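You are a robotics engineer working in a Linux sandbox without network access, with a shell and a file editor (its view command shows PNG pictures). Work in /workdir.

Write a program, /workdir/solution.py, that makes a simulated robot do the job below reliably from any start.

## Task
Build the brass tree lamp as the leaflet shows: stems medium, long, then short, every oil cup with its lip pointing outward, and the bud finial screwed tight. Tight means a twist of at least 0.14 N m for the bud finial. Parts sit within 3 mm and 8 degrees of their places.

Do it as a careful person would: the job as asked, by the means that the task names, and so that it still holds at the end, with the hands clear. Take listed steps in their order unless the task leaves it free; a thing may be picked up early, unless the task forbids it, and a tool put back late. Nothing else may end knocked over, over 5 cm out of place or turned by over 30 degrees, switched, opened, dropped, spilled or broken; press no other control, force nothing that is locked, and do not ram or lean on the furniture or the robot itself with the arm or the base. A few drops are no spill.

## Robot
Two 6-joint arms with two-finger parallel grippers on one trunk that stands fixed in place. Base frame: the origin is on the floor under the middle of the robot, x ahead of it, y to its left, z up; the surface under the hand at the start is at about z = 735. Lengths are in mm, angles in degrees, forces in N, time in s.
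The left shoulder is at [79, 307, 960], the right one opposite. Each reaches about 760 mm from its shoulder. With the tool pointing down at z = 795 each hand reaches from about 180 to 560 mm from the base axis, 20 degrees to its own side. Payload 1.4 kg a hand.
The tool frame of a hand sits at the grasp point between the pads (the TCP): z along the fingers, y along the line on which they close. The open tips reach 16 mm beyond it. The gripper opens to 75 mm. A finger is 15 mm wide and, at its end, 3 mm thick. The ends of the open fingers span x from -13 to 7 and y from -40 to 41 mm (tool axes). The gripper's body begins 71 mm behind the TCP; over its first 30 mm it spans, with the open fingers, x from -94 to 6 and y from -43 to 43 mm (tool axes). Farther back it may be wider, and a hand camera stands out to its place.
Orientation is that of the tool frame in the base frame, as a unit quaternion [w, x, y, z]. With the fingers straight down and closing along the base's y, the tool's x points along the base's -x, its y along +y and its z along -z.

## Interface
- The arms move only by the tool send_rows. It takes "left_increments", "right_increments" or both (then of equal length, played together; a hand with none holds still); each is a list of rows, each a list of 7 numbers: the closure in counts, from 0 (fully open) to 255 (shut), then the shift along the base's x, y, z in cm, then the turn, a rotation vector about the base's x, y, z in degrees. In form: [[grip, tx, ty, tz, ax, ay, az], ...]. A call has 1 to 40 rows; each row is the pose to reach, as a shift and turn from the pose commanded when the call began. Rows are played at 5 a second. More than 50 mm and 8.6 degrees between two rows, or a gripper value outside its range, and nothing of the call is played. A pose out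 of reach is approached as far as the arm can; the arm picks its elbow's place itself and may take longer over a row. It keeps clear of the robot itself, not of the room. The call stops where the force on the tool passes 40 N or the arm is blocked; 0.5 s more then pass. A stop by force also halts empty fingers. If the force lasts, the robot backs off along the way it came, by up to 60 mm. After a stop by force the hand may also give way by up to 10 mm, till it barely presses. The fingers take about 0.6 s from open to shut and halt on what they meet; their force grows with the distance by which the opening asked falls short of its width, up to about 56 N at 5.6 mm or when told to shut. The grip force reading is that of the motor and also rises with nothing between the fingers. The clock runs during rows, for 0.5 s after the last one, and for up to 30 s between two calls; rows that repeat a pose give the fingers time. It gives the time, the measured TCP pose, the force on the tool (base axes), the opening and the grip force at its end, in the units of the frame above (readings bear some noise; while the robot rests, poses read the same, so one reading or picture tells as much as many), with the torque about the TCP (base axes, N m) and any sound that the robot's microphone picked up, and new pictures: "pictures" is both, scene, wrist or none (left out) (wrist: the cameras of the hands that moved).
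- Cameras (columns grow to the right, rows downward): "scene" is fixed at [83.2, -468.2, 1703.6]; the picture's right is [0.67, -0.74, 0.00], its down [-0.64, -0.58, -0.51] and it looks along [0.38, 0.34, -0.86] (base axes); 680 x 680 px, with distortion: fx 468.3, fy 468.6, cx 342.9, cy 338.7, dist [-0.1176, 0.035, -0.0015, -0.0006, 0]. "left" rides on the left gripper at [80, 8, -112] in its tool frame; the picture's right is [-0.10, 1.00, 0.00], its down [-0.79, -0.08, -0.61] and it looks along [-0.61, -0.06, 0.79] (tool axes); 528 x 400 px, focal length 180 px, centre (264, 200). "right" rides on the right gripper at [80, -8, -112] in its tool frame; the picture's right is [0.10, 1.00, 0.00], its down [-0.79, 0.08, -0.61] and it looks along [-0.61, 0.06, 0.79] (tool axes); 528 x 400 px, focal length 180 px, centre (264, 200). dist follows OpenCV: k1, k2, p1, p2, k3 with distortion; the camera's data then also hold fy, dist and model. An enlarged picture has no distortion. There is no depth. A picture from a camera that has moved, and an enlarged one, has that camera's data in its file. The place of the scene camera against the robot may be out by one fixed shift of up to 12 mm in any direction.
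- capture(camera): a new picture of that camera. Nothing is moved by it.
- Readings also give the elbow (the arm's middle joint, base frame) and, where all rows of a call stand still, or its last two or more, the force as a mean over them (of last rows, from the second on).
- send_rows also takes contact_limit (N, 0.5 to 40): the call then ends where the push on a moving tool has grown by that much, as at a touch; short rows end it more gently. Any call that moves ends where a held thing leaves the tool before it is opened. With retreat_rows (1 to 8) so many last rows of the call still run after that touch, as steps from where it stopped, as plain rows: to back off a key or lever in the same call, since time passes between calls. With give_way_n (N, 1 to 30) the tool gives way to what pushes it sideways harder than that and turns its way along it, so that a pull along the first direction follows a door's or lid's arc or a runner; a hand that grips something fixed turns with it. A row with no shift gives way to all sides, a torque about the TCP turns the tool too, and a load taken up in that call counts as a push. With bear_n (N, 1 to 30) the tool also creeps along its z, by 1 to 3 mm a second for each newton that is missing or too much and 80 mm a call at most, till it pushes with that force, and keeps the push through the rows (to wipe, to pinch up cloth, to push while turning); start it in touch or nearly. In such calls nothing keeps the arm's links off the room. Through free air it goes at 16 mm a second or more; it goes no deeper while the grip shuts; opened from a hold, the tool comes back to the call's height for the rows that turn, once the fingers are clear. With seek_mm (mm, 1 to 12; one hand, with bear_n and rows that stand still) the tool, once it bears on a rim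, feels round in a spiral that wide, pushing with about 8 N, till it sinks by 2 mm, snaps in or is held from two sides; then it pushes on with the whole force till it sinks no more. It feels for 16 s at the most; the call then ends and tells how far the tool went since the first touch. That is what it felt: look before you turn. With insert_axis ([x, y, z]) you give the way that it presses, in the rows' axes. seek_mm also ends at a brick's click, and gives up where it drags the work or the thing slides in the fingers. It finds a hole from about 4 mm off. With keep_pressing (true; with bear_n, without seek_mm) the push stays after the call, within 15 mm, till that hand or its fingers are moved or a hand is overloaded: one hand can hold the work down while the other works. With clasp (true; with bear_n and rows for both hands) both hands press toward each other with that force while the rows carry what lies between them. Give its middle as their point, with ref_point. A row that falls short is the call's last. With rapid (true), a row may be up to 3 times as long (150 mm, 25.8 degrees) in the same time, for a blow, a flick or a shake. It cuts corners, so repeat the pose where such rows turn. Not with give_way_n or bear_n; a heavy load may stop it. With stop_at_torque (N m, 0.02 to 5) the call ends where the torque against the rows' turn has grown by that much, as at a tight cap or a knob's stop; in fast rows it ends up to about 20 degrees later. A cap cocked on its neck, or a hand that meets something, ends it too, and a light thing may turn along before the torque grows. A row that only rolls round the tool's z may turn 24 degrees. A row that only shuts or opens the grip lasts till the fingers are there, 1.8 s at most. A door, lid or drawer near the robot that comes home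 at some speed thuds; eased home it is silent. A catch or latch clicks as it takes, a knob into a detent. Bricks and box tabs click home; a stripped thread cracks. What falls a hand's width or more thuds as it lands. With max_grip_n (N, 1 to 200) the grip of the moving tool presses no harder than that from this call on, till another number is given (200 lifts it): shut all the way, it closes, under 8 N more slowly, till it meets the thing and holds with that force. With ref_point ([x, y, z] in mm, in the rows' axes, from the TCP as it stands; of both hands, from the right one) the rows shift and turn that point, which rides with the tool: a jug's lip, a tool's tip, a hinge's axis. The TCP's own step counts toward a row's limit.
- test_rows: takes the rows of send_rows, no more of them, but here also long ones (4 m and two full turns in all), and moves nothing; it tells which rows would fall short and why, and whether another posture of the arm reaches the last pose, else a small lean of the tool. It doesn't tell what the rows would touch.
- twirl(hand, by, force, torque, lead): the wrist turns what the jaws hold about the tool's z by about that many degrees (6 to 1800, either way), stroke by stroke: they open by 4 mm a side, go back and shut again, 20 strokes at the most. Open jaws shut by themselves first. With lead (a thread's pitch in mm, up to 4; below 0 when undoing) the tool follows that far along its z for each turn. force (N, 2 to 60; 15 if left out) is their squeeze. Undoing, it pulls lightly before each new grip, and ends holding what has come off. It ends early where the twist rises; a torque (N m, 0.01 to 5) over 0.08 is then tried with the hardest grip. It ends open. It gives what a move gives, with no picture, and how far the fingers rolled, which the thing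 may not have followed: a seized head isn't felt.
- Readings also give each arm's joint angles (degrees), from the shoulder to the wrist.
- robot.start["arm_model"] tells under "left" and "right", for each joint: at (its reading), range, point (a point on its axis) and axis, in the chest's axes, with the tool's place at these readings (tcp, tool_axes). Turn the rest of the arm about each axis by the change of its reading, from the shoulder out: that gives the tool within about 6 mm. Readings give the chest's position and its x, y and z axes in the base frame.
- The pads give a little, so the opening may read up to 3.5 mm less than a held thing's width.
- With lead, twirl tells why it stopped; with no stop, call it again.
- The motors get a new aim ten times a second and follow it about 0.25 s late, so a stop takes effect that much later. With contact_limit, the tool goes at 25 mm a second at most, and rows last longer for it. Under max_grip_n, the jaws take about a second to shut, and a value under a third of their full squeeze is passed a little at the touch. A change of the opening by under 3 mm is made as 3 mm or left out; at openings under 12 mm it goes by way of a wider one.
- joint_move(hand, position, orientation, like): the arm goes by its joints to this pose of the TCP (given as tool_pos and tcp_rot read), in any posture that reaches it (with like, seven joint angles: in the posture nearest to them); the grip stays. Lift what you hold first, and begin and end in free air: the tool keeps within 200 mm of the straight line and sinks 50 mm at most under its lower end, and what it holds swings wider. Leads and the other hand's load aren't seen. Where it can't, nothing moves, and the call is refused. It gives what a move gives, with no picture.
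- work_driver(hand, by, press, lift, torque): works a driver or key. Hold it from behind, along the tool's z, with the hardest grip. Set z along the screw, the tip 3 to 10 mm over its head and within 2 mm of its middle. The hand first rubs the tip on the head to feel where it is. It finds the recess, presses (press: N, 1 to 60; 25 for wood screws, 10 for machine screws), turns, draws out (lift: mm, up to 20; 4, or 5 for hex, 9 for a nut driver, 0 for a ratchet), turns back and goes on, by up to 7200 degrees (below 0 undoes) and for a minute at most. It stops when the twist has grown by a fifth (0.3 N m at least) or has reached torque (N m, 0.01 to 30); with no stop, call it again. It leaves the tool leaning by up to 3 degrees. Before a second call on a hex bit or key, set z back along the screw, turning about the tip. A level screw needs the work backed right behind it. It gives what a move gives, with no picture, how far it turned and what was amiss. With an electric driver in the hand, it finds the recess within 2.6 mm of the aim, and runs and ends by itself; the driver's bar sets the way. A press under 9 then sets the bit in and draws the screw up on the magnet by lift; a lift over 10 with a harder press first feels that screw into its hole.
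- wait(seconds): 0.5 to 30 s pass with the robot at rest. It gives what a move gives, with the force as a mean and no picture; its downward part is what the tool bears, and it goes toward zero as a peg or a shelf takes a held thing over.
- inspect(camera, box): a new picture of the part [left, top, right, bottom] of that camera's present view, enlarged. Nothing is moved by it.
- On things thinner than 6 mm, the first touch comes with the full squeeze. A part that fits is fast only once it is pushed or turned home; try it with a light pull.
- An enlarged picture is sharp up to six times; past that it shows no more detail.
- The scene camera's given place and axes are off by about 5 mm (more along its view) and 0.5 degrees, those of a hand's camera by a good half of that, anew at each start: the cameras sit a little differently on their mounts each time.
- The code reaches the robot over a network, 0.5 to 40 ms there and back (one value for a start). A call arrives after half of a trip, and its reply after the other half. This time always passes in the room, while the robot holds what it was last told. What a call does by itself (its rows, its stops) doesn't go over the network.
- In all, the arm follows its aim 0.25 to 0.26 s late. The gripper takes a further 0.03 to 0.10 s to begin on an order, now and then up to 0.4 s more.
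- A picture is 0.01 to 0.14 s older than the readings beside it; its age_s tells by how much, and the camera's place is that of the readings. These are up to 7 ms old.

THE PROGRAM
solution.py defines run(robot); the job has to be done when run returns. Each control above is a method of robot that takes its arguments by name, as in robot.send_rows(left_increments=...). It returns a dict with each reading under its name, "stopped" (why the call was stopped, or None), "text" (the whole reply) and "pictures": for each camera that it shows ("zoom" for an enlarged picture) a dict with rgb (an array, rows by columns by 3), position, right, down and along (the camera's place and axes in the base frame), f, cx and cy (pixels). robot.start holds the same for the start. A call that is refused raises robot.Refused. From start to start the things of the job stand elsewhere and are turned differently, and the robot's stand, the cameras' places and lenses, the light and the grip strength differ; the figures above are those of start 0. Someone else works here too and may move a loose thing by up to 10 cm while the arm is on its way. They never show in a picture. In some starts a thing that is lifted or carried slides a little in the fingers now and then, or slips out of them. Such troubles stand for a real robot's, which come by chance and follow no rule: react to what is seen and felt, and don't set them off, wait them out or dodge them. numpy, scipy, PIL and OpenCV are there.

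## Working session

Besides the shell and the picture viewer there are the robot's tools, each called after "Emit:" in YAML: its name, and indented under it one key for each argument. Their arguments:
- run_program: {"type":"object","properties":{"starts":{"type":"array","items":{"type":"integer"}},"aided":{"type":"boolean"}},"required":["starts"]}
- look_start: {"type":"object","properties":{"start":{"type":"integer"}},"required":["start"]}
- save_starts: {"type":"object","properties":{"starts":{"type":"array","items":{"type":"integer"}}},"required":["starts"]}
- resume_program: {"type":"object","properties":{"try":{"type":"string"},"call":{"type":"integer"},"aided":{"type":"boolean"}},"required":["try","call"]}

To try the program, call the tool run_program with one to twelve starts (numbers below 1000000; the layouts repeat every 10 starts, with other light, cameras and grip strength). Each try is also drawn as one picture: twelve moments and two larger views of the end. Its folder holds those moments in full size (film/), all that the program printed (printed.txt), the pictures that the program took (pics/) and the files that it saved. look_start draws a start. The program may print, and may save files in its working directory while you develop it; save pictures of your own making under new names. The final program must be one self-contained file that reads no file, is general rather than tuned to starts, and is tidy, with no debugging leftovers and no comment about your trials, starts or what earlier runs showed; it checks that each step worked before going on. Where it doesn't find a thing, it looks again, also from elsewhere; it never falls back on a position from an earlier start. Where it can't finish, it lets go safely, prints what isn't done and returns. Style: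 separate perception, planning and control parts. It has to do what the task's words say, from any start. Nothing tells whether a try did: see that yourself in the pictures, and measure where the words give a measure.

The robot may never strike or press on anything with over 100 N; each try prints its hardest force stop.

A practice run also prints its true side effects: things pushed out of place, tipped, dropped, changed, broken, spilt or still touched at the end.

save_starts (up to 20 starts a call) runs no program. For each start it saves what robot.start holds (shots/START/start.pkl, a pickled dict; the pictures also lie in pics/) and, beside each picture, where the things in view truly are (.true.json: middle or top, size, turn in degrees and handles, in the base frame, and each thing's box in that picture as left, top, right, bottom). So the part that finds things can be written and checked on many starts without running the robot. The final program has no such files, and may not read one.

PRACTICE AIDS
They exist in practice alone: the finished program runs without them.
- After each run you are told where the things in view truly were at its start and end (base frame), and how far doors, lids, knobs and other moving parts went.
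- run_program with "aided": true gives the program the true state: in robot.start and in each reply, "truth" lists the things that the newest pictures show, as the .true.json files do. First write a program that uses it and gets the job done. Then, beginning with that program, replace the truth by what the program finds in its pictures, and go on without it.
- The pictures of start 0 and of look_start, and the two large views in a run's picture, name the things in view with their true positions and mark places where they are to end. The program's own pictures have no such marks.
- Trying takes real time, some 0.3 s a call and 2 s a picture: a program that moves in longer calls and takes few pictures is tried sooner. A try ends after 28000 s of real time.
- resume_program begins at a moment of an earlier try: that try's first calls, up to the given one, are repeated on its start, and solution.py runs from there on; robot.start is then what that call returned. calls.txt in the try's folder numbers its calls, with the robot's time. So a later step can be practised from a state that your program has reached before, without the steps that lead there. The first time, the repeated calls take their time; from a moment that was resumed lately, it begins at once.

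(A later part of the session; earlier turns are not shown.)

```bash
cd /workdir; cat dev/src/c_vision.py
```

```text
# ======================================================================================
# Perception: fitting outlines of known shapes to pictures
# ======================================================================================

FIXED = (0.0,) * 6
GIRTH_DOUBT = 0.3


class Body:
    """Something with an uncertain pose. spread: its doubt in degrees about, and mm along, x, y, z."""

    def __init__(self, pieces, pose, spread=FIXED, colour="brass", kind=None):
        self.pieces, self.pose, self.spread = pieces, pose, spread
        self.colour, self.kind = colour, kind
        self.covariance = None
        self.match = 0.0

    @classmethod
    def of(cls, kind, pose, spread=FIXED):
        return cls(kind.pieces, pose, spread, kind=kind)

    @property
    def middle(self):
        return self.pose[:3, :3] @ self.kind.middle + self.pose[:3, 3]

    @property
    def points(self):
        return apply(self.pose, self.kind.points)


def colour_map(rgb, colour):
    """How much each pixel looks like brass, a green board, a cup's light rim, a white wick or the dark gripper."""
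    r, g, b = np.moveaxis(cv2.GaussianBlur(rgb, (0, 0), 0.7).astype(np.float32), 2, 0)
    if colour == "green":
        return np.clip((g - (r + b) / 2) / (g + 8) / 0.2, -0.5, 1.5)
    if colour == "white":
        return np.clip((b / (np.maximum(r, g) + 8) - 0.35) / 0.4, 0, 1)
    if colour == "dark":
        return np.clip(2.6 - np.log(np.maximum(g, b) + 10) / 2, 0, 1) * 2
    yellow = np.clip(((np.minimum(1.15 * r, g) - b) / (g + 8) - 0.14) / 0.4, 0, 1)
    glare = np.clip((np.minimum(r, g + 10) - 205) / 40, 0, 1)
    brass = np.minimum(yellow + glare, 1)
    return brass / 2 + np.log(r + g + 30) * 1.2 if colour == "rim" else brass


class Picture:
    """A pinhole picture.

    eye: the Body that holds its camera's pose. Things may be hidden by the camera's own hand, which
    rides with it, by the other arm, both given as (pose, Shell) pairs, and by ledges, the solids of the room.
    """

    def __init__(self, rgb, focal, centre, eye, own_hand=(), other_arm=(), ledges=()):
        self.rgb, self.focal, self.centre = rgb, focal, np.asarray(centre, float)
        self.eye, self.other_arm, self.ledges = eye, other_arm, ledges
        self.own_hand = [(invert(pose) @ eye.pose, shell) for pose, shell in own_hand]
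        self.size = np.array(rgb.shape[1::-1])
        self._maps = {}

    @property
    def screens(self):
        """The robot's shells, each with the camera's pose in its frame."""
        return self.own_hand + [(invert(pose) @ self.eye.pose, shell) for pose, shell in self.other_arm]

    def loosened(self, doubt):
        """The same picture with a camera of its own, which a fit may shift by about that much."""
        picture = copy.copy(self)
        picture.eye = Body([], self.eye.pose, (0, 0, 0) + (doubt,) * 3)
        return picture

    def map(self, colour):
        if colour not in self._maps:
            self._maps[colour] = colour_map(self.rgb, colour)
        return self._maps[colour]

    def local(self, points):
        return (points - self.eye.pose[:3, 3]) @ self.eye.pose[:3, :3]

    def project(self, points):
        local = self.local(points)
        return self.centre + self.focal * local[..., :2] / np.maximum(local[..., 2:], 1.0), local[..., 2]

    def on_plane(self, pixels, z):
        """Where the rays through the pixels meet the level plane at z."""
        pixels = np.asarray(pixels, float)
        rays = np.concatenate([(pixels - self.centre) / self.focal, np.ones_like(pixels[..., :1])], -1)
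        rays, origin = rays @ self.eye.pose[:3, :3].T, self.eye.pose[:3, 3]
        return origin + rays * (z - origin[2]) / np.minimum(rays[..., 2:], -1e-3)

    def pixels_per_mm(self, point):
        return self.focal / max(self.local(point)[2], 20.0)

    def shows(self, points):
        pixels, depth = self.project(points)
        seen = (depth > 15) & ((pixels > 3) & (pixels < self.size - 4)).all(-1)
        local = self.local(points)
        for camera, shell in self.screens:
            for solid in shell.solids:
                seen[seen] = ~solid.hides(camera[:3, 3], apply(camera, local[seen]), margin=0.8)
        for solid in self.ledges:
            seen[seen] = ~solid.hides(self.eye.pose[:3, 3], points[seen])
        return seen

    def clear_view(self, body, clutter):
        """The share of the part that is in view and apart from the clutter."""
        points = body.points[::4]
        return np.mean(self.shows(points) & (self.sample(self.mask(clutter), self.project(points)[0])[:, 0] == 0))

    def screened(self):
        """The mask of the pixels at the rim and of those that the robot itself may cover."""
        mask = self.mask([Body([solid.corners for solid in shell.solids], self.eye.pose @ invert(camera))
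                          for camera, shell in self.screens])
        return cv2.rectangle(mask, (0, 0), tuple(int(side) - 1 for side in self.size), 1, 1)

    @staticmethod
    def sample(image, pixels):
        grid = pixels.astype(np.float32).reshape(len(pixels), -1, 2)
        return cv2.remap(image, grid, None, cv2.INTER_LINEAR, borderMode=cv2.BORDER_REPLICATE)

    def in_front(self, points):
        """The corners of that part of a convex piece which lies in front of the camera."""
        ahead = self.local(points)[:, 2] - 12
        if ahead.min() > 0:
            return points
        some = np.arange(0, len(points), len(points) // 24 + 1)
        i, j = (some[index] for index in np.nonzero((ahead[some, None] > 0) & (ahead[some] <= 0)))
        return np.vstack([points[ahead > 0], points[i] + (points[j] - points[i]) * (ahead[i] / (ahead[i] - ahead[j]))[:, None]])

    def hulls(self, body):
        """For each convex piece: the points, pixels and depths of its outline's corners."""
        for piece in body.pieces:
            points = self.in_front(apply(body.pose, piece))
            pixels, depth = self.project(points)
            if len(points) > 2 and (pixels.max(0) > 0).all() and (pixels.min(0) < self.size).all():
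                order = cv2.convexHull(pixels.astype(np.float32), returnPoints=False)[:, 0]
                yield points[order], pixels[order], depth[order]

    def mask(self, bodies):
        mask = np.zeros(self.rgb.shape[:2], np.uint8)
        for body in bodies:
            for _, pixels, _ in self.hulls(body):
                cv2.fillConvexPoly(mask, np.round(pixels * 16).astype(np.int32), 1, shift=4)
        return mask

    def outline(self, body, clutter=None, step=3.0):
        """Points, pixels and outward normals along the visible outline, where it is clear of the clutter mask."""
        rows = [np.zeros((0, 7))]
        mask = np.zeros(self.rgb.shape[:2], np.uint8) if clutter is None else clutter.copy()
        for points, pixels, depth in self.hulls(body):
            cv2.fillConvexPoly(mask, np.round(pixels * 16).astype(np.int32), 1, shift=4)
            sides = np.roll(pixels, -1, 0) - pixels
            lengths = norm(sides) + 1e-9
            ends = np.cumsum(lengths)
            along = np.arange(step / 2, ends[-1], step)
            i = np.searchsorted(ends, along)
            j = (i + 1) % len(pixels)
            share = 1 - (ends[i] - along) / lengths[i]
            blend = (share * depth[i] / (share * depth[i] + (1 - share) * depth[j]))[:, None]
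            rows.append(np.hstack([points[i] * (1 - blend) + points[j] * blend,
                                   pixels[i] + share[:, None] * sides[i],
                                   sides[i][:, ::-1] * [1, -1] / lengths[i, None]]))
        rows = np.vstack(rows)
        rows = rows[((rows[:, 3:5] > 3) & (rows[:, 3:5] < self.size - 4)).all(1)]
        u, v = np.round(rows[:, 3:5] + 2 * rows[:, 5:]).astype(int).T
        rows = rows[mask[v, u] == 0]
        rows = rows[self.shows(rows[:, :3])]
        return rows[:, :3], rows[:, 3:5], rows[:, 5:]

    def edge_offsets(self, colour, pixels, normals, reach):
        """How far along each normal the colour ends, and how clear that edge is (0 to 1)."""
        steps = np.arange(-int(reach) - 2, int(reach) + 3)
        profile = self.sample(self.map(colour), pixels[:, None] + steps[:, None] * normals[:, None])
        drop = profile[:, :-4] - profile[:, 4:]
        best = np.argmax(drop * (1 - 0.6 * (steps[2:-2] / (reach + 1)) ** 2), 1)
        clarity = np.clip((drop[np.arange(len(best)), best] - 0.12) / 0.3, 0, 1)
        offsets = steps[2:-2][best].astype(float)
        half = 1.5 if self.focal < 250 else 2.0
        for _ in range(2):
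            steps = offsets[:, None] + np.linspace(half, -half, 7)
            light = (self.sample(self.rgb, pixels[:, None] + steps[..., None] * normals[:, None]) / 16.0) ** 2
            contrast = np.maximum.accumulate(norm(light - light[:, :1]), 1)
            offsets += (((contrast.sum(1) / (contrast[:, -1] + 1) - 0.5) / 6 - 0.5) * 2 * half).clip(-0.7, 0.7)
        return offsets, clarity


def looks_into(picture, cup):
    return angle_between(picture.eye.pose[:3, 3] - cup.middle, cup.pose[:3, 2]) < 75


def edge_sources(picture, body, clutter):
    """The things whose outlines show for a body, each with the mask of where they do not.

    An upright cup shows its lit rim as well. Low down, it does not show its wall where that mirrors the ground.
    """
    if body.kind is not CUP or tilt_of(body.pose) > 25 or not looks_into(picture, body):
        return [(body, clutter)]
    rim = Body(CUP_TOP, body.pose, colour="rim")
    inside = cv2.erode(picture.mask([body]), np.ones((3, 3), np.uint8))
    mirroring = inside & (1 - picture.mask([rim])) & (picture.map("brass") < 0.4) & (body.pose[2, 3] < BOARD_Z + 8)
    return [(body, clutter | cv2.dilate(mirroring, np.ones((9, 9), np.uint8))), (rim, clutter | (1 - inside))]


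def edge_equations(picture, body, clutter, reach):
    """Measured edge offsets of a body, with their rates of change under twists of body and camera, and with its girth."""
    points, pixels, normals = picture.outline(body, clutter)
    if len(points) == 0:
        return None
    offsets, clarity = picture.edge_offsets(body.colour, pixels, normals, reach)
    depths = picture.local(points)[:, 2:]
    rate = np.c_[picture.focal * normals, -((pixels - picture.centre) * normals).sum(1)] / depths @ picture.eye.pose[:3, :3].T
    rates = [np.c_[np.radians(np.cross(points - item.pose[:3, 3], rate)), rate] for item in (body, picture.eye)]
    return offsets, clarity, rates[0], -rates[1], picture.focal / depths[:, 0]


def fit(pictures, bodies, reaches, clutter=()):
    """Moves the bodies and cameras, within their spreads, till the outlines lie on the edges.

    reaches: how far to look for edges in each round, in pixels. Each body's match becomes
    the share of its visible outline that then lies on an edge. Brass mirrors what is round it,
    so in each picture it may look a little thinner or stouter than it is.
    """
    items = list(dict.fromkeys([*bodies, *(picture.eye for picture in pictures)]))
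    slots = {item: slice(6 * i, 6 * i + 6) for i, item in enumerate(items)}
    priors = [item.pose for item in items]
    pairs = list(itertools.product(pictures, enumerate(bodies)))
    girth_doubts = [GIRTH_DOUBT * (body.colour == "brass") for _, (_, body) in pairs]
    stiffness = np.maximum(np.concatenate([item.spread for item in items] + [girth_doubts]), 1e-3) ** -2.0
    still = {picture: picture.mask(clutter) for picture in pictures}
    for body in bodies:
        body.match = 0.0
    for reach in reaches:
        blocks = []
        for girth, (picture, (index, body)) in enumerate(pairs, 6 * len(items)):
            others = [other for other in bodies if other is not body and other.colour == "brass"]
            for source, hidden in edge_sources(picture, body, still[picture] | picture.mask(others)):
                found = edge_equations(picture, source, hidden, reach)
                if found is not None:
                    rates = np.zeros((len(found[0]), len(stiffness)))
                    rates[:, slots[body]], rates[:, slots[picture.eye]], rates[:, girth] = found[2:]
                    blocks.append((*found[:2], rates, np.full(len(rates), index)))
        if not blocks:
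            return
        offsets, clarity, rates, owners = (np.concatenate(column) for column in zip(*blocks))
        drift = np.concatenate([twist_between(prior, item.pose) for prior, item in zip(priors, items)] + [np.zeros(len(pairs))])
        scale, change = max(0.7, reach / 4), np.zeros(len(stiffness))
        for _ in range(5):
            weights = clarity / (scale ** 2 + (offsets - rates @ change) ** 2) / 4
            information = rates.T @ (rates * weights[:, None]) + np.diag(stiffness)
            change = np.linalg.solve(information, rates.T @ (weights * offsets) - stiffness * drift)
        for item in items:
            item.pose = nudge(item.pose, change[slots[item]])
    on_edge = (clarity > 0.3) * np.clip(2.2 - np.abs(offsets - rates @ change), 0, 1)
    covariance = np.linalg.inv(information)
    for item in items:
        item.covariance = covariance[slots[item], slots[item]]
    for index, body in enumerate(bodies):
        body.match = on_edge[owners == index].sum() / (np.count_nonzero(owners == index) + 5)


def edge_scores(picture, body, ways, clutter=()):
    """How well the body's outline lies on the picture's edges after each of the shifts."""
    outlines = [(source.colour, *picture.outline(source, hidden))
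                for source, hidden in edge_sources(picture, body, picture.mask(clutter))]
    points = outlines[0][1]
    if len(points) < 10:
        return np.ones(len(ways))
    shifts = picture.project(points.mean(0) + ways)[0] - picture.project(points.mean(0))[0]
    step, every, scores = max(1.0, np.abs(shifts).max() / 25), len(points) // 150 + 1, 0
    for colour, _, pixels, normals in (outline for outline in outlines if len(outline[1])):
        image = cv2.GaussianBlur(picture.map(colour), (0, 0), step * 0.6)
        inner, outer = (picture.sample(image, shifts[:, None] + (pixels + side * step * normals)[::every])
                        for side in (-1, 1))
        scores = scores + (inner - outer).clip(-0.6, 0.6).sum(1)
    return scores


def ways_across(picture, radius):
    """Shifts across the view, up to radius mm, and how much each is favoured."""
    steps = np.linspace(-radius, radius, 41)
    ways = box(steps, steps, [0]) @ picture.eye.pose[:3, :3].T
    return ways, 1 - 0.25 * (norm(ways) / radius) ** 2


def image_shift(picture, body, radius, clutter=()):
    """The shift across the view, up to radius mm, that best lays the body's outline on the picture's edges."""
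    ways, favour = ways_across(picture, radius)
    return ways[np.argmax(edge_scores(picture, body, ways, clutter) * favour)]


def align_side_view(picture, base, part, first_eye, clutter):
    """Shifts the camera of a second picture, and the part along the first one's line of sight, till both bodies fit."""
    ways, favour = ways_across(picture, 14)
    depths, ray = np.linspace(-1, 1, 17) * (4 if part.kind is CUP else 8), part.middle - first_eye.pose[:3, 3]
    slides = np.outer(depths, ray / norm(ray))
    scores = edge_scores(picture, part, (slides[:, None] + ways).reshape(-1, 3), [base, *clutter]).reshape(len(depths), -1)
    scores = (scores * (1 - (depths[:, None] / 20) ** 2) + edge_scores(picture, base, ways, [part, *clutter])) * favour
    slide, way = np.unravel_index(np.argmax(scores), scores.shape)
    picture.eye.pose, part.pose = shift(-ways[way]) @ picture.eye.pose, shift(slides[slide]) @ part.pose


def best_turn(pictures, body, clutter=()):
    """The turn about its own axis that best lays the lip or the arms of a part on brass, and a wick on white."""
    angles = wrap(np.arange(0, 360 / body.kind.folds, 4.0), 360 / body.kind.folds)
    poses = body.pose @ turn("z", angles)
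    score = -np.abs(angles) / 2000

    def evidence(picture, colour, points, hiding):
        pixels = picture.project(apply(poses, points))[0]
        seen = picture.shows(apply(poses, points).reshape(-1, 3)).reshape(len(angles), -1)
        seen &= picture.sample(picture.mask(hiding), pixels) == 0
        return ((picture.sample(picture.map(colour), pixels) - 0.3) * seen).mean(1)

    for picture in pictures:
        extras = body.kind.extra_clusters.reshape(-1, 3)[::3]
        score += evidence(picture, "brass", extras, [Body(body.kind.core, body.pose), *clutter])
        if body.kind is CUP and looks_into(picture, body):
            middle, left, right = (evidence(picture, "white", WICK + [0, y, 0], []) for y in (0, 3.8, -3.8))
            score += middle - np.maximum(left, right)
    return turn("z", angles[np.argmax(score)])


def track(picture, body, radius, clutter=(), any_turn=False):
    """Fits one body that is known to within radius mm."""
    way = image_shift(picture, body, radius, clutter)
    ray = body.middle + way - picture.eye.pose[:3, 3]
    stiff = ray / np.square(body.spread[3:])
    body.pose = shift(way - ray * (stiff @ way) / (stiff @ ray)) @ body.pose
    if any_turn and body.kind.reach:
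        body.pose = body.pose @ best_turn([picture], body, clutter)
    for _ in range(2 * (any_turn and body.kind is CUP)):
        fit([picture], [body], (12, 8, 4), clutter)
        body.pose = body.pose @ best_turn([picture], body, clutter)
    fit([picture], [body], (12, 8, 6, 4, 3, 3), clutter)


def measured(picture, body, radius, spread, clutter=(), any_turn=False):
    """A copy of the part, fitted to the picture; it may lie up to radius mm from where it is thought to be."""
    copies = []
    for way, share in [(np.zeros(3), 1.0)] + [(way, 0.4) for way in ring(radius * 0.6, 0, 5)]:
        copied = Body.of(body.kind, shift(way) @ body.pose, spread)
        track(picture, copied, radius * share, clutter, any_turn)
        copied.match *= min(1.0, brass_share([picture], copied) / 0.7)
        copies.append(copied)
        if copied.match > 0.7:
            break
    best = max(copies, key=lambda copied: copied.match + 0.04 * (copied is copies[0]))
    if not body.kind.folds:
        best.pose = make_pose(aligned(body.pose, best.pose[:3, 2])[:3, :3], best.pose[:3, 3])
    return best


def find_mount(picture, opening):
    """Fits the picture's camera, given in the tool frame, to the fingers that it shows."""
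    tips, roots = (Body([apply(finger, piece) for finger in finger_poses(opening) for piece in pieces],
                        np.eye(4), colour="dark") for pieces in (FINGER_PIECES[:2], FINGER_PIECES[2:]))
    picture.eye.pose = shift(-image_shift(picture, tips, 9.0, [roots])) @ picture.eye.pose
    fit([picture], [tips], (12, 8, 6, 4, 3, 3), [roots])
    return tips.match


def board_body(size, pose, spread=FIXED):
    return Body([box((-size[0] / 2, size[0] / 2), (-size[1] / 2, size[1] / 2), [0])], pose, spread, "green")


def find_board(picture, size, near_y):
    """Looks for a green board of that size in the table's half round near_y; gives its rough pose."""
    cell = 4.0
    xs, ys = np.arange(150, 850, cell), np.arange(near_y - 450, near_y + 450, cell)
    ground = box(xs, ys, [BOARD_Z])
    pixels = picture.project(ground)[0].reshape(len(xs), len(ys), 2)
    green = picture.sample(picture.map("green"), pixels)
    seen = picture.shows(ground).reshape(green.shape)
    brass = picture.sample(picture.map("brass"), pixels) > 0.6
    evidence = (np.clip((green - 0.6) * 4, -1, 1) * (seen & ~brass)).astype(np.float32)
    half = int(max(size) / 2 / cell) + 12
    offsets = box(np.arange(-half, half + 1), np.arange(-half, half + 1), [0]) * cell
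    evidence = cv2.copyMakeBorder(evidence, half, half, half, half, cv2.BORDER_CONSTANT, value=0)
    best = (-np.inf,)
    for yaw in np.arange(-21, 22, 3.0):
        outside = (np.abs(apply(turn("z", -yaw), offsets)[:, :2]) - np.divide(size, 2)).max(1)
        template = np.select([outside < 0, outside < 25], [1, -1], 0).reshape(2 * half + 1, -1)
        _, score, _, (j, i) = cv2.minMaxLoc(cv2.matchTemplate(evidence, template.astype(np.float32), cv2.TM_CCORR))
        best = max(best, (score * cell ** 2 / np.prod(size), xs[i], ys[j], yaw))
    score, x, y, yaw = best
    return shift(x, y, BOARD_Z) @ turn("z", yaw) if score > 0.35 else None


def board_shift(picture, body, radius):
    """The level shift, up to radius mm, that best lays the lowest ring of a round body on brass."""
    steps = np.arange(-radius, radius + 1, 5.0)
    shifts, size = box(steps, steps, [0]), body.kind.corners[:, 0].max()
    inner, outer = (picture.sample(picture.map("brass"), picture.project(
        shifts[:, None] + apply(body.pose, ring(size + gap, 5, 24)))[0]).mean(1) for gap in (-8, 8))
    return shifts[np.argmax(inner - outer)]


def resting_attitudes(kind, tilt):
    """The attitudes in which to look for a part that rests at this tilt."""
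    for azimuth in np.arange(0, 180 if kind.reversible else 360, 22.5) if tilt % 180 else [0]:
        step = 45 if tilt % 180 else 7.5 if kind.reach else 15
        for roll in np.arange(0, 360 / kind.folds, step) if kind.folds else [0]:
            yield turn("z", azimuth) @ turn("y", tilt) @ turn("z", roll)


def resting_spread(pose, height_doubt=0.8):
    if tilt_of(pose) < 5:
        return 0.3, 0.3, 10, 8, 8, height_doubt
    return ((3, 3) if tilt_of(pose) > 165 else (10, 10)) + (10, 8, 8, height_doubt + 0.7)


class Blob:
    """A patch of brass pixels. unseen: the mask of the picture's pixels that tell nothing."""

    def __init__(self, picture, mask, unseen):
        self.picture, self.mask, self.unseen = picture, mask, unseen
        self.pixels = np.argwhere(mask)[:, ::-1]
        self.centre = self.pixels.mean(0)
        self.spot = picture.on_plane(self.centre, BOARD_Z + 8)
        self.scale = picture.pixels_per_mm(self.spot)
        self.area = len(self.pixels) / self.scale ** 2
        self.cut = np.count_nonzero(cv2.dilate(mask, np.ones((7, 7), np.uint8)) & unseen) / np.sqrt(len(self.pixels))

    def covered(self, mask):
        return mask[self.pixels[:, 1], self.pixels[:, 0]].mean()

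    def guesses(self, kind, tilt, support):
        """Poses in which such a part would look most like the blob, as (score, Body), the best first."""
        picture, zoom = self.picture, min(1.0, 0.9 / self.scale)
        half = int((kind.radius * 1.5 + 8) * self.scale * zoom)
        slack = int(np.ptp(self.pixels, axis=0).max() * zoom / 2)
        crop, size = np.c_[np.eye(2) * zoom, half + slack - self.centre * zoom], (2 * (half + slack),) * 2
        brass = cv2.warpAffine(self.mask.astype(np.float32), crop, size)
        seen = cv2.warpAffine(1 - 0.8 * self.unseen.astype(np.float32), crop, size, borderValue=0.2)
        canvas = Picture(np.zeros((2 * half, 2 * half), np.uint8), picture.focal * zoom,
                         (picture.centre - self.centre) * zoom + half, picture.eye)
        rim = np.ones((2 * int(4 * self.scale * zoom) + 1,) * 2, np.uint8)
        guesses, floor = [], support(self.spot)
        for attitude in resting_attitudes(kind, tilt):
            middle = attitude[:3, :3] @ kind.middle
            height = middle[2] - (kind.corners @ attitude[2, :3]).min()
            body = Body.of(kind, shift(picture.on_plane(self.centre, floor + height) - middle) @ attitude, resting_spread(attitude))
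            mask = canvas.mask([body])
            inside, whole, around = (cv2.matchTemplate(image, template.astype(np.float32), cv2.TM_CCORR) for image, template
                                     in ((brass, mask), (seen, mask), (brass, cv2.dilate(mask, rim) - mask)))
            _, score, _, place = cv2.minMaxLoc(inside / (whole + around + 0.15 * (brass.sum() - inside) + 1))
            pixel = self.centre + (np.array(place) - slack) / zoom
            height += support(picture.on_plane(pixel, BOARD_Z + height))
            body.pose = shift(picture.on_plane(pixel, height) - middle) @ attitude
            guesses.append((score, body))
        return sorted(guesses, key=lambda guess: -guess[0])


def brass_blobs(picture, unseen, explained, zone):
    """The blobs of a part's size that lie in the zone and that the explained bodies do not account for."""
    unseen = unseen | cv2.dilate(picture.mask(explained), np.ones((9, 9), np.uint8))
    brass = cv2.morphologyEx((picture.map("brass") > 0.45).astype(np.uint8), cv2.MORPH_CLOSE, np.ones((5, 5), np.uint8))
    brass = cv2.morphologyEx(brass & (1 - unseen), cv2.MORPH_OPEN, np.ones((3, 3), np.uint8))
    count, labels, stats, _ = cv2.connectedComponentsWithStats(brass)
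    blobs = [Blob(picture, (labels == label).astype(np.uint8), unseen)
             for label in range(1, count) if stats[label, cv2.CC_STAT_AREA] > 60]
    return [blob for blob in blobs if zone.distance(blob.spot) < 0 and 350 < blob.area < 14000
            and norm(blob.spot - picture.eye.pose[:3, 3]) < 500]


def brass_share(pictures, body):
    """The share of the body's visible bulk that looks like brass."""
    inner = body.middle + (body.points - body.middle) * (1.0 if body.kind.reach else 0.7)
    values = []
    for picture in pictures:
        points = inner[picture.shows(inner)]
        if len(points):
            values.extend(picture.sample(picture.map("brass"), picture.project(points)[0])[:, 0] > 0.4)
    return np.mean(values) if values else 0.0


def explain_blob(pictures, blob, kinds, known, support):
    """The parts that could explain a blob, fitted to all the pictures; the best match first."""
    guesses = []
    for kind, tilt in [(kind, tilt) for kind in kinds for tilt in kind.tilts]:
        plain, slanting = max([score for score, _ in guesses], default=0), bool(tilt % 180)
        if blob.area > (1400 if kind.reach else 0) and not (kind.folds and slanting and plain > 0.93):
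            guesses += blob.guesses(kind, tilt, support)[:(1, 2, 4, 5)[2 * slanting + bool(kind.folds)]]
    top = max([score for score, _ in guesses], default=0)
    bodies = [body for score, body in guesses if score > max(top - 0.2, 0.45)]
    for body in bodies:
        views = [picture.loosened(1.2) for picture in pictures if picture.shows(body.points[::8]).any()]
        fit(views, [body], (10, 6, 4), known)
        if body.kind is CUP:
            body.pose = body.pose @ best_turn(views, body, known)
        fit(views, [body], (4, 3, 2), known)
        body.match *= min(1.0, brass_share(views, body) / 0.8) * blob.covered(blob.picture.mask([body])) ** 0.15
        body.match -= 0.09 * (tilt_of(body.pose) > 12)
    return sorted((body for body in bodies if body.match > 0.45), key=lambda body: -body.match)


def find_parts(pictures, wanted, known, ignored, support, zone):
    """Finds loose parts; gives for each the Bodies that it might be, the likeliest first.

    wanted: their kinds, one entry for each part; known: brass that is accounted for; ignored: Bodies whose
    pixels do not count; support(point): the height of the surface there; zone: the Convex that parts lie in.
    """
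    unseen = {picture: picture.mask(ignored) | picture.screened() for picture in pictures}
    findings = []
    for _ in range(2 * len(wanted) + 4):
        explained = known + [bodies[0] for bodies in findings]
        blobs = [blob for picture in pictures for blob in brass_blobs(picture, unseen[picture], explained, zone)]
        if not blobs:
            break
        blob = max(blobs, key=lambda blob: np.sqrt(blob.scale) * blob.area ** 0.3 / (1 + 2 * blob.cut))
        bodies = explain_blob(pictures, blob, list(dict.fromkeys(wanted)), explained, support)
        if bodies and all(norm(bodies[0].middle - other[0].middle) > 22 for other in findings):
            findings.append(bodies)
        else:
            unseen[blob.picture] |= blob.mask
    return findings


def assign_kinds(findings, wanted):
    """One Body from each finding at the most, so that together they best make up the wanted kinds."""
    options = [[next((body for body in bodies if body.kind is kind), None) for kind in wanted] for bodies in findings]
    matches = np.array([[body.match if body else 0 for body in row] for row in options]).reshape(-1, len(wanted))
    return [options[i][j] for i, j in zip(*linear_sum_assignment(-matches ** 2)) if matches[i, j] > 0.5]
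```

```bash
cd /workdir; grep -n "grip \|stroke\|SETBACK\|twist" runs/019_start43/log.txt | tail -50 | cut -c1-170; cat dev/src/y_debug.py
```

```text
342:[617 784s c77] SETBACK the bud finial is not where it was 
364:[653 826s c79] first stroke -75.0 84.0
368:[666 848s c80] grip 0.73 0.78 [ 4.26  5.04 -0.45] gap 4.3 z 974.2 w 25.4
369:[666 848s c80] ==== CKPT stroke
370:[667 854s c80] stroke 168.0 None [ 0.28  0.51  3.5  -4.89  1.46 -1.9 ] [-0.1  -0.94  0.  ]
371:[672 863s c80] grip 0.52 0.75 [ 0.32  0.21 -0.04] gap 3.8 z 974.2 w 26.5
372:[672 863s c80] ==== CKPT stroke
373:[673 869s c80] stroke 162.0 None [ 0.31  0.94  2.26 -5.21  0.95 -2.3 ] [-0.02 -0.58  0.05]
374:[678 878s c80] grip 0.81 0.75 [ 0.35  0.66 -1.46] gap 2.2 z 972.7 w 25.4
375:[678 878s c80] ==== CKPT stroke
376:[679 883s c80] stroke 162.0 None [ 0.26  1.08  1.16 -5.39  0.69 -2.44] [-0.04 -0.62 -0.1 ]
377:[684 892s c80] grip 0.63 0.72 [ 0.81  1.32 -1.04] gap 1.1 z 971.7 w 26.5
378:[684 892s c80] ==== CKPT stroke
379:[685 898s c80] stroke 165.0 None [-0.02  1.17  1.46 -5.82  0.15 -2.5 ] [ 0.01 -0.77 -0.13]
380:[690 908s c80] grip 0.62 0.71 [-0.33 -0.48  0.09] gap 1.2 z 971.8 w 25.4
381:[690 908s c80] ==== CKPT stroke
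382:[691 915s c80] stroke 168.0 None [-0.15  0.79  1.94 -5.7   0.21 -2.17] [ 0.02 -0.51  0.04]
383:[696 924s c80] grip 0.79 0.74 [-0.1  -0.38 -1.37] gap 0.2 z 970.4 w 26.5
384:[696 924s c80] ==== CKPT stroke
385:[697 932s c80] stroke 168.0 None [ 0.19  0.92  1.44 -5.42  0.01 -1.99] [ 0.03 -0.47  0.05]
386:[702 941s c81] grip 0.63 0.74 [ 0.57  0.81 -1.73] gap -1.6 z 968.7 w 26.1
387:[702 941s c81] ==== CKPT stroke
388:[703 948s c81] stroke 168.0 None [ 0.1   1.27  0.97 -5.93  0.79 -2.67] [ 0.07 -0.18 -0.01]
389:[708 957s c81] grip 0.68 0.72 [-1.28 -1.87  0.6 ] gap -0.9 z 969.3 w 25.6
390:[708 957s c81] ==== CKPT stroke
391:[709 964s c81] stroke 174.0 None [ 0.29  0.59  1.65 -4.43  0.98 -0.82] [ 0.01 -0.96  0.03]
392:[714 973s c81] grip 0.41 0.70 [-0.06  2.94  1.38] gap 0.0 z 970.7 w 26.1
393:[714 973s c81] ==== CKPT stroke
394:[715 979s c81] stroke 174.0 None [-0.44  0.46  2.8  -3.51 -0.36 -1.99] [-0.04 -0.84 -0.02]
395:[718 985s c81] SETBACK the finial is not to be seen on the rod 
397:[718 985s c81] SETBACK a pose is out of reach 
399:[718 985s c81] SETBACK a pose is out of reach 
401:[718 985s c81] SETBACK a pose is out of reach 
403:[718 985s c81] SETBACK a pose is out of reach 
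405:[718 985s c81] SETBACK a pose is out of reach 
407:[718 985s c81] SETBACK a pose is out of reach 
409:[718 985s c81] SETBACK a pose is out of reach 
411:[718 985s c81] SETBACK a pose is out of reach 
413:[718 985s c81] SETBACK a pose is out of reach 
415:[718 985s c81] SETBACK a pose is out of reach 
import pickle, time, os, sys, traceback
np.set_printoptions(precision=2, suppress=True, linewidth=170)
NAMES={'medium lamp stem':MEDIUM,'long lamp stem':LONG,'short lamp stem':SHORT,'four-armed crown':LOWER_CROWN,'three-armed crown':UPPER_CROWN,'brass oil cup':CUP,'bud finial':FINIAL,'lamp foot':FOOT}
class D:
    calls=0; t=0; n=0; shots=[]; truth={}; on=False
def log(*a):
    if D.on: print('[%d %.0fs c%.0f]'%(D.calls,D.t,time.process_time()),*a,file=open('log.txt','a'),flush=True)
class Spy:
    def __init__(s,robot): s.r=robot; s.start=robot.start; s.Refused=robot.Refused; D.on=True; s.note(robot.start)
    def note(s,r):
        D.t=r.get('time',D.t)
        if r.get('truth'): D.truth=r['truth']
    def __getattr__(s,name):
        def call(**kw):
            r=getattr(s.r,name)(**kw); D.calls+=1; s.note(r)
            if r.get('stopped'): log('STOPPED',r['stopped'])
            if name not in('capture','inspect'): pickle.dump((D.calls,name,kw,{k:v for k,v in r.items() if k not in('pictures',)}),open('calls.pkl','ab'))
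            extra=[l for l in r['text'].split('\n') if not l.startswith(('time:','left_','right_','chest','stopped')) and 'joints allow' not in l]
            if extra and name=='send_rows' and any(extra): log('TEXT',' / '.join(extra)[:300])
            return r
        return call
def overlay(p,bodies,clutter=()):
    im=p.rgb.copy()
    for b in bodies:
        pts,uv,n=p.outline(b,p.mask([*clutter,*[o for o in bodies if o is not b and o.colour=='brass']]))
        if not len(pts): continue
        off,w=p.edge_offsets(b.colour,uv,n,3)
        for (u,v),o,ww in zip(uv,off,w): cv2.circle(im,(int(round(u)),int(round(v))),1 if p.focal>250 else 0,(255,0,255) if abs(o)<1.5 and ww>.3 else (255,0,0),-1)
    return im
def show(tag,p,bodies,clutter=()):
    if not D.on: return
    im=overlay(p,bodies,clutter); cv2.putText(im,'%d %s'%(D.calls,tag),(4,16),0,.5,(255,255,0),1)
    os.makedirs('dbg',exist_ok=True); D.n+=1; cv2.imwrite('dbg/%03d_%d_%s.jpg'%(D.n,D.calls,tag.split()[0]),im[...,::-1],[1,85])
_fit=fit
def fit(pictures,bodies,reaches,clutter=()):
    e0=[p.eye.pose for p in pictures]; _fit(pictures,bodies,reaches,clutter)
    if not D.on: return
    who=sys._getframe(1).f_code.co_name
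    if who=='track': who=sys._getframe(3).f_code.co_name
    if who not in('explain_blob','<genexpr>') and reaches[-1]<=3:
        for p,e in zip(pictures,e0): show(who+' '+' '.join('%.2f'%b.match for b in bodies),p,bodies,clutter)
        if who in('learn_posture','find_mount','find_foot','measure_board'): log('  fit',who,np.array([b.match for b in bodies]),*[twist_between(e,p.eye.pose) for p,e in zip(pictures,e0) if max(p.eye.spread)>0])
def describe(m,part):
    u=invert(m.grasp)[:3,2]; T=part.pose@m.grasp
    return '%s(%.0f,%.0f t%.0f) %s c%.0f a=%.0f%s wp=%.0f az=%.0f -> %s'%(part.kind.name,*part.middle[:2],tilt_of(part.pose),m.arm.side[0],m.cost,np.degrees(np.arctan2(-u[0],-u[2])),' END' if abs(u[1])>.9 else '',angle_between(T[:3,2],-UP),bearing(T[:3,1])-90,'goal' if m.stop is None else '(%.0f,%.0f t%.0f)'%(*m.stop[:2,3],tilt_of(m.stop)))
def show_now(shop,arm,tag):
    log(tag,'F',arm.reading('contact_force'),'M',arm.reading('moment'),'lag',arm.lag)
    show(tag,shop.picture(arm,ring(60,0,8)+arm.tool[:3,3]),shop.scene.lamp+shop.loads)

_play=Arm.play
def play(self,rows,**o):
    c=self.commanded; r=_play(self,rows,**o); want=self.model.read_pose(np.asarray(rows)[-1])
    if D.on: print('[%d %.0fs]'%(D.calls,D.t),self.side[0],len(rows),'lag',twist_between(want,self.read_pose),'F',self.reading('contact_force'),'M',self.reading('moment'),'w %.1f'%self.opening,'q',self.joints.round(),o or '',r or '',file=open('moves.txt','a'))
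    return r
Arm.play=play
KINDS={k.name:k for k in KIT+[FOOT]}
class Pk(pickle.Pickler):
    def persistent_id(s,o):
        if isinstance(o,Kind): return 'K'+o.name
        if isinstance(o,Spy): return 'R'
        if isinstance(o,type) and o.__name__ in globals() and globals()[o.__name__] is o and o.__module__==Body.__module__: return 'C'+o.__name__
    def reducer_override(s,o):
        if type(o).__module__==Body.__module__ and hasattr(o,'__dict__') and not isinstance(o,type) and not callable(o):
            return (object.__new__,(type(o),),{k:v for k,v in o.__dict__.items() if k!='reply'})
        return NotImplemented
def checkpoint(A,tag):
    log('==== CKPT',tag); os.makedirs('ck',exist_ok=True)
    try:
        with open('ck/%d.pkl'%D.calls,'wb') as f: Pk(f).dump(A)
    except Exception as e: log('ckpt failed',repr(e))
def restore(robot,path):
    class U(pickle.Unpickler):
        def persistent_load(s,i): return KINDS[i[1:]] if i[0]=='K' else robot if i=='R' else globals()[i[1:]]
    A=U(open(path,'rb')).load(); D.calls=int(os.path.basename(path)[:-4])
    r=robot.start if 'right_tool_pos' in robot.start else robot.wait(seconds=.5)
    for arm in (A.shop.builder,A.shop.helper): arm.reply=r
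    return A
RESUME=None
def resumed(robot,A):
    return restore(robot,RESUME) if RESUME else A
```

```bash
cd /workdir; cat dev/tw2.py | head -40; for s in 42 47 48 49; do echo == $s; grep -n "grip \|stroke " runs/019_start$s/log.txt | grep -v CKPT | cut -d' ' -f4- | cut -c1-120 | head -14; done
```

```text
import sys; sys.path.insert(0,'dev')
from tw import *
import cv2
ims=[]
for run in sys.argv[1:]:
    C=load(run); L=open(f'runs/{run}/log.txt').read().split('\n')
    stop=[int(l[1:].split()[0]) for l in L if 'stroke' in l and 'STOP' in l and 'STOPPED' not in l][0]
    def yaw(n,nm):
        return next((t['yaw'] for t in C[n][2]['truth'] if t['name']==nm),np.nan)
    y0=yaw(stop,'bud finial')-yaw(stop,'lamp foot'); P=[]
    for l in L:
        if ' twist ' in l:
            n=int(l[1:].split()[0]); v=[float(x) for x in re.findall(r'-?\d+\.?\d*',l.split('twist')[1])]
            P.append(((y0-yaw(n,'bud finial')+yaw(n,'lamp foot')+20)%360-20,v[8],v[2]*.14,(v[9]-25)/5))
    P=np.array(P); im=np.full((380,520,3),255,np.uint8); f=lambda x,y:(int(20+x*8),int(360-y*500))
    for y in np.arange(0,.71,.1): cv2.line(im,f(0,y),f(62,y),(220,)*3); cv2.putText(im,'%.1f'%y,(0,f(0,y)[1]),0,.35,0)
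    for x in range(0,61,10): cv2.line(im,f(x,0),f(x,.7),(220,)*3); cv2.putText(im,'%d'%x,(f(x,0)[0],375),0,.35,0)
    for k,c in((1,(255,0,0)),(2,(0,0,255)),(3,(0,160,0))):
        q=np.array([f(*p) for p in P[:,[0,k]] if np.isfinite(p).all()]); cv2.polylines(im,[q],False,c); [cv2.circle(im,tuple(p.tolist()),2,c,-1) for p in q]
    cv2.putText(im,run,(30,20),0,.5,0); ims.append(im)
ims+=[ims[0]*0]*(-len(ims)%3)
cv2.imwrite('view/a.png',np.vstack([np.hstack(ims[i:i+3]) for i in range(0,len(ims),3)]))
== 42
first stroke -57.0 63.0
grip 0.83 0.84 [ 0.41 -1.46 -0.55] gap 8.2 z 974.2 w 26.4
stroke 150.0 None [ 0.24 -0.07  0.72 -0.3   1.32 -0.35] [-0.04  0.21  0.02]
grip 0.88 0.85 [-0.18 -0.3  -0.27] gap 7.8 z 973.9 w 26.4
stroke 150.0 None [ 0.59  0.06  0.71 -0.26  2.12  0.51] [-0.09  0.23  0.03]
grip 0.78 0.82 [ 0.13  0.6  -0.96] gap 7.1 z 972.9 w 26.1
stroke 150.0 None [ 0.47  0.25  0.59 -0.18  1.53  0.45] [-0.12  0.18  0.04]
grip 0.86 0.85 [ 0.08 -0.06 -0.31] gap 6.7 z 972.6 w 25.7
stroke 150.0 None [ 0.07 -0.17  0.66 -0.06  0.89  0.67] [ 0.09  0.23 -0.01]
grip 0.82 0.86 [-0.17 -1.09 -0.33] gap 6.6 z 972.3 w 25.4
stroke 150.0 None [ 0.45  0.14  1.17 -0.73  3.04 -0.28] [-0.08  0.41  0.09]
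grip 0.72 0.84 [ 0.07  1.23 -1.  ] gap 5.2 z 971.3 w 25.7
stroke 150.0 None [-0.13  0.14  0.78 -0.19  1.25  0.88] [-0.09  0.09  0.09]
grip 0.81 0.82 [-0.01 -0.24 -0.58] gap 4.8 z 970.7 w 26.1
== 47
first stroke -63.0 57.0
grip 0.81 0.78 [ 1.02 -2.85 -0.81] gap 9.2 z 973.9 w 26.2
stroke 150.0 None [ 0.41  0.38  0.2  -0.98  1.47 -0.02] [ 0.03 -0.06  0.  ]
grip 0.74 0.76 [-0.04 -0.11 -0.42] gap 8.5 z 973.5 w 26.5
stroke 150.0 None [ 0.21  0.18  0.3  -1.17  1.38  0.29] [-0.07  0.25  0.05]
grip 0.70 0.76 [ 0.3   0.91 -1.05] gap 7.1 z 972.4 w 26.5
stroke 150.0 None [ 0.51  0.44  0.51 -1.77  1.18  0.24] [-0.09  0.36  0.04]
grip 0.86 0.76 [ 0.06 -0.74 -0.28] gap 7.5 z 972.1 w 26.0
stroke 150.0 None [ 0.49  0.43  0.33 -1.43  2.   -0.18] [-0.02  0.07  0.05]
grip 0.66 0.76 [-0.73 -0.48 -0.55] gap 6.6 z 971.6 w 25.8
stroke 150.0 None [ 0.43  0.4   0.   -0.62  1.97 -0.73] [-0.14 -0.15  0.02]
grip 0.69 0.76 [ 0.62  0.82 -1.02] gap 5.9 z 970.6 w 25.5
stroke 150.0 None [ 0.25  0.35  0.74 -1.44  1.16  0.29] [-0.02 -0.08  0.07]
grip 0.83 0.71 [-0.02 -0.12  0.16] gap 6.3 z 970.7 w 25.8
== 48
first stroke -54.0 90.0
grip 0.57 0.82 [ 1.82 -2.96 -0.82] gap 8.3 z 973.9 w 25.7
stroke 144.0 None [ 0.1  -0.13  1.02  0.81  0.88 -0.7 ] [-0.25  0.27  0.07]
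grip 0.64 0.79 [-0.29 -0.39 -0.73] gap 8.2 z 973.1 w 25.3
stroke 144.0 None [-0.32 -0.04  0.94  0.44  1.7   0.7 ] [-0.27  0.27  0.03]
grip 0.74 0.80 [ 0.38 -0.15 -0.48] gap 7.7 z 972.7 w 25.3
stroke 144.0 None [-0.16  0.28  0.96  0.37  1.16 -0.42] [-0.31  0.09  0.06]
grip 0.72 0.83 [-0.22 -0.06 -0.04] gap 7.5 z 972.6 w 25.3
stroke 147.0 None [-0.25 -0.01  1.24  0.43  1.01  0.54] [-0.19  0.38  0.06]
grip 0.60 0.82 [-0.23 -0.12 -0.57] gap 7.0 z 972.1 w 25.3
stroke 147.0 None [ 0.18 -0.05  0.73  0.27  1.91  0.41] [-0.3   0.22 -0.02]
grip 0.62 0.82 [-0.    0.37 -0.53] gap 6.6 z 971.5 w 25.3
stroke 147.0 None [0.17 0.07 0.58 0.35 1.34 0.44] [-0.2   0.02  0.06]
grip 0.64 0.82 [-0.19  1.25 -0.76] gap 5.4 z 970.8 w 25.7
== 49
first stroke -60.0 54.0
first stroke -63.0 57.0
grip 0.75 0.85 [ 0.77  0.8  -0.52] gap 7.8 z 974.2 w 25.9
stroke 159.0 None [ 0.58  0.06  0.77 -0.73  2.21 -0.25] [-0.04  0.37  0.05]
grip 0.78 0.86 [ 0.42  0.37 -0.11] gap 7.4 z 974.1 w 26.2
stroke 159.0 None [ 0.41 -0.09  0.89 -0.98  0.89  0.85] [-0.14  0.32  0.01]
grip 0.74 0.86 [-0.14  0.24 -1.41] gap 6.3 z 972.7 w 26.1
stroke 159.0 None [ 0.32  0.08  0.54 -0.56  0.84  1.17] [0.03 0.03 0.05]
grip 0.76 0.86 [ 0.13 -0.85  0.16] gap 6.7 z 972.8 w 25.8
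stroke 159.0 None [ 0.3   0.23  0.46 -0.81  1.41  0.31] [-0.09  0.03  0.06]
grip 0.81 0.86 [-0.12  0.86 -1.03] gap 5.3 z 971.8 w 26.2
stroke 159.0 None [ 0.17  0.01  0.46 -0.58  0.73  0.94] [-0.08  0.04  0.02]
grip 0.78 0.85 [ 0.34 -1.02 -0.26] gap 5.4 z 971.5 w 25.8
stroke 159.0 None [ 0.71  0.29  0.71 -1.22  1.69 -0.31] [-0.13  0.26  0.05]
```

```bash
cd /workdir; sed -n 1,190p dev/src/a_geometry.py | grep -n "^def \|^class \|    def " | tr '\n' ';'; echo; sed -n '/^class ArmModel/,/^def zzz/p' dev/src/b_models.py; sed -n '/^class Kind/,/^KIT/p' dev/src/b_models.py | tail -45
```

```text
28:def shift(x, y=None, z=None):;36:def turn(axis, angle):;47:def turn_about(point, angle):;52:def make_pose(rotation, position):;58:def invert(pose):;62:def apply(pose, points):;66:def nudge(pose, twist):;72:def twist_between(start, end):;78:def norm(vector):;82:def wrap(angle, period=360.0):;86:def bearing(vector):;90:def heading(angle):;94:def angle_between(a, b):;98:def tilt_of(pose):;102:def aligned(pose, axis):;109:def tool_attitude(azimuth, pitch):;114:def ring(radius, height, count=48):;118:def box(xs, ys, zs):;122:def lathe(profile, count=48):;133:def strip(stations, low, high):;138:def thinned(points, spacing):;142:def clustered(points, cell=24.0, size=40):;150:class Convex:;153:    def __init__(self, corners):;158:    def distance(self, points):;163:    def hides(self, origin, points, margin=0.0):;172:    def surface(self, spacing):;181:class Shell:;184:    def __init__(self, pieces):;
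class ArmModel:
    """Kinematics of one arm, with the errors that lie between its readings and the truth."""

    ERROR_SPREAD = np.array([0.6, 1.0, 2.0, 25, 25, 10] + [2.0] * 6 + [0.3] * 3 + [1.0] * 3)

    def __init__(self, shoulder, mount):
        self.shoulder, self.mount = shift(shoulder), mount
        self.sightings = []
        self.errors = np.zeros(18)
        self._use(self.errors)

    def _use(self, errors):
        self.base = nudge(self.shoulder, errors[:6])
        self.offsets = errors[6:12]
        self.flange = nudge(np.eye(4), errors[12:])

    def read_joints(self, read_pose):
        return solve_joints(invert(self.shoulder) @ read_pose)

    def read_pose(self, joints):
        return self.shoulder @ link_poses(joints)[2]

    def links(self, joints):
        forearm, wrist, tool = link_poses(joints + self.offsets)
        return self.base @ forearm, self.base @ wrist, self.base @ tool @ self.flange

    def tool(self, joints):
        return self.links(joints)[2]

    def camera(self, joints):
        return self.tool(joints) @ self.mount

    def shells(self, joints, opening):
        forearm, wrist, tool = self.links(joints)
        return hand_shells(tool, opening) + [(wrist, WRIST), (forearm, LOWER_ARM)]

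    def joints_for(self, tool):
        return solve_joints(invert(self.base) @ tool @ invert(self.flange)) - self.offsets

    @staticmethod
    def leeway(joints):
        """Degrees left to the nearest joint limit; negative where out of reach."""
        return np.nan_to_num(np.minimum(joints - JOINT_LOW, JOINT_HIGH - joints).min(-1), nan=-90.0)

    def learn(self, joints, camera, covariance):
        """Takes in one measured camera pose and fits the errors to all of them."""
        covariance = covariance + np.diag([0.12] * 3 + [0.7] * 3) ** 2
        self.sightings.append((joints, camera, np.linalg.cholesky(np.linalg.inv(covariance)).T))
        all_joints, cameras, weights = (np.array(column) for column in zip(*self.sightings))

        def misfit(scaled):
            self._use(scaled * self.ERROR_SPREAD)
            return np.r_[scaled, (weights @ twist_between(self.camera(all_joints), cameras)[..., None]).ravel()]

        best = least_squares(misfit, self.errors / self.ERROR_SPREAD, loss="soft_l1", f_scale=3.0,
                             ftol=1e-3, max_nfev=20)
        self.errors = best.x * self.ERROR_SPREAD
        self._use(self.errors)


        """The poses in which the part looks the same as in this one."""
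        poses = pose @ turn("z", np.arange(0, 360, 360 / self.folds if self.folds else 5.0))
        return np.concatenate([poses, poses @ self.flip]) if self.reversible else poses

    @staticmethod
    def _surface(pieces):
        coarse = [Convex(piece[::3] if len(piece) >= 96 else piece) for piece in pieces]
        return thinned(np.vstack([solid.surface(5.0) for solid in coarse]), 5.0)


def stem_kind(name, height, half_profile):
    half = [(13.4, 0), (14.3, 1.2), (12.9, 4), (11.6, 4.5)] + half_profile
    profile = half + [(r, height - h) for r, h in half[-2::-1]]
    return Kind(name, lathe(profile), height / 2, 2 * half[-1][0], (0, 90), reversible=True)


def crown_kind(name, arms, reach):
    hub = lathe([(13.5, 0), (13.5, 21.3), (14.6, 22.4), (13.5, 24)])
    socket = lathe([(15.5, 0), (15.5, SOCKET_RIM)])[0] + [reach, 0, 0]
    arm = strip([(12, 3.8), (reach / 2, 6.1), (reach - 13, 3.2)], 0.8, 5.6)
    extras = [apply(turn("z", k * 360.0 / arms), piece) for k in range(arms) for piece in (arm, socket)]
    return Kind(name, hub, 19.0, 27.0, (0,), extras, folds=arms, reach=reach)


MEDIUM = stem_kind("medium stem", 44, [(12.8, 9), (15.4, 13), (17.5, 17), (18.4, 19.8), (18.6, 22)])
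LONG = stem_kind("long stem", 60, [(12.6, 12), (13.9, 18), (15.2, 24), (15.7, 30)])
SHORT = stem_kind("short stem", 28, [(12.6, 7.5), (14.5, 10), (15.9, 12), (16.3, 14)])
LOWER_CROWN = crown_kind("four-armed crown", 4, 80.0)
UPPER_CROWN = crown_kind("three-armed crown", 3, 56.0)
CUP = Kind("oil cup",
           lathe([(10.3, 0), (11.3, 1), (11.3, 7.5), (18.1, 11.4), (21.1, 16.3), (21.1, 22.5), (21.6, 24)]),
           20.0, 41.0, (0, 53, 180), [strip([(19, 8), (33.5, 1.0)], 18.4, 24)], folds=1)
CUP_TOP = [ring(21.3, 24), strip([(19, 8), (33.5, 1.0)], 24, 24)]
WICK = np.vstack([np.linspace((5, 0, 16), (19, 0, 23.5), 10), np.linspace((21, 0, 24), (31, 0, 24.5), 7)])
FINIAL = Kind("bud finial",
              lathe([(13.2, 0), (13.9, 1.5), (13.2, 2.8), (13.2, 13), (13.9, 14.3), (13.2, 16), (8, 16.1),
                     (11.6, 21), (13.3, 27), (11.2, 34), (5.7, 43), (0.5, 52)]),
              16.0, 27.0, (0, 90, 120))
FOOT = Kind("lamp foot",
            lathe([(73, 0), (73, 4.4), (65, 9.4), (58, 15), (48, 18.5), (36, 22), (26, 27.5), (18, 34.5),
                   (20.5, 36.5), (20.5, COLLAR_HEIGHT), (3.8, COLLAR_HEIGHT + 0.01),
                   (3.8, ROD_HEIGHT - 1), (2.9, ROD_HEIGHT)], 96),
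            0.0, 0.0, (0,))
STACK = [MEDIUM, LOWER_CROWN, LONG, UPPER_CROWN, SHORT, FINIAL]
KIT = [CUP] * 7 + STACK
```

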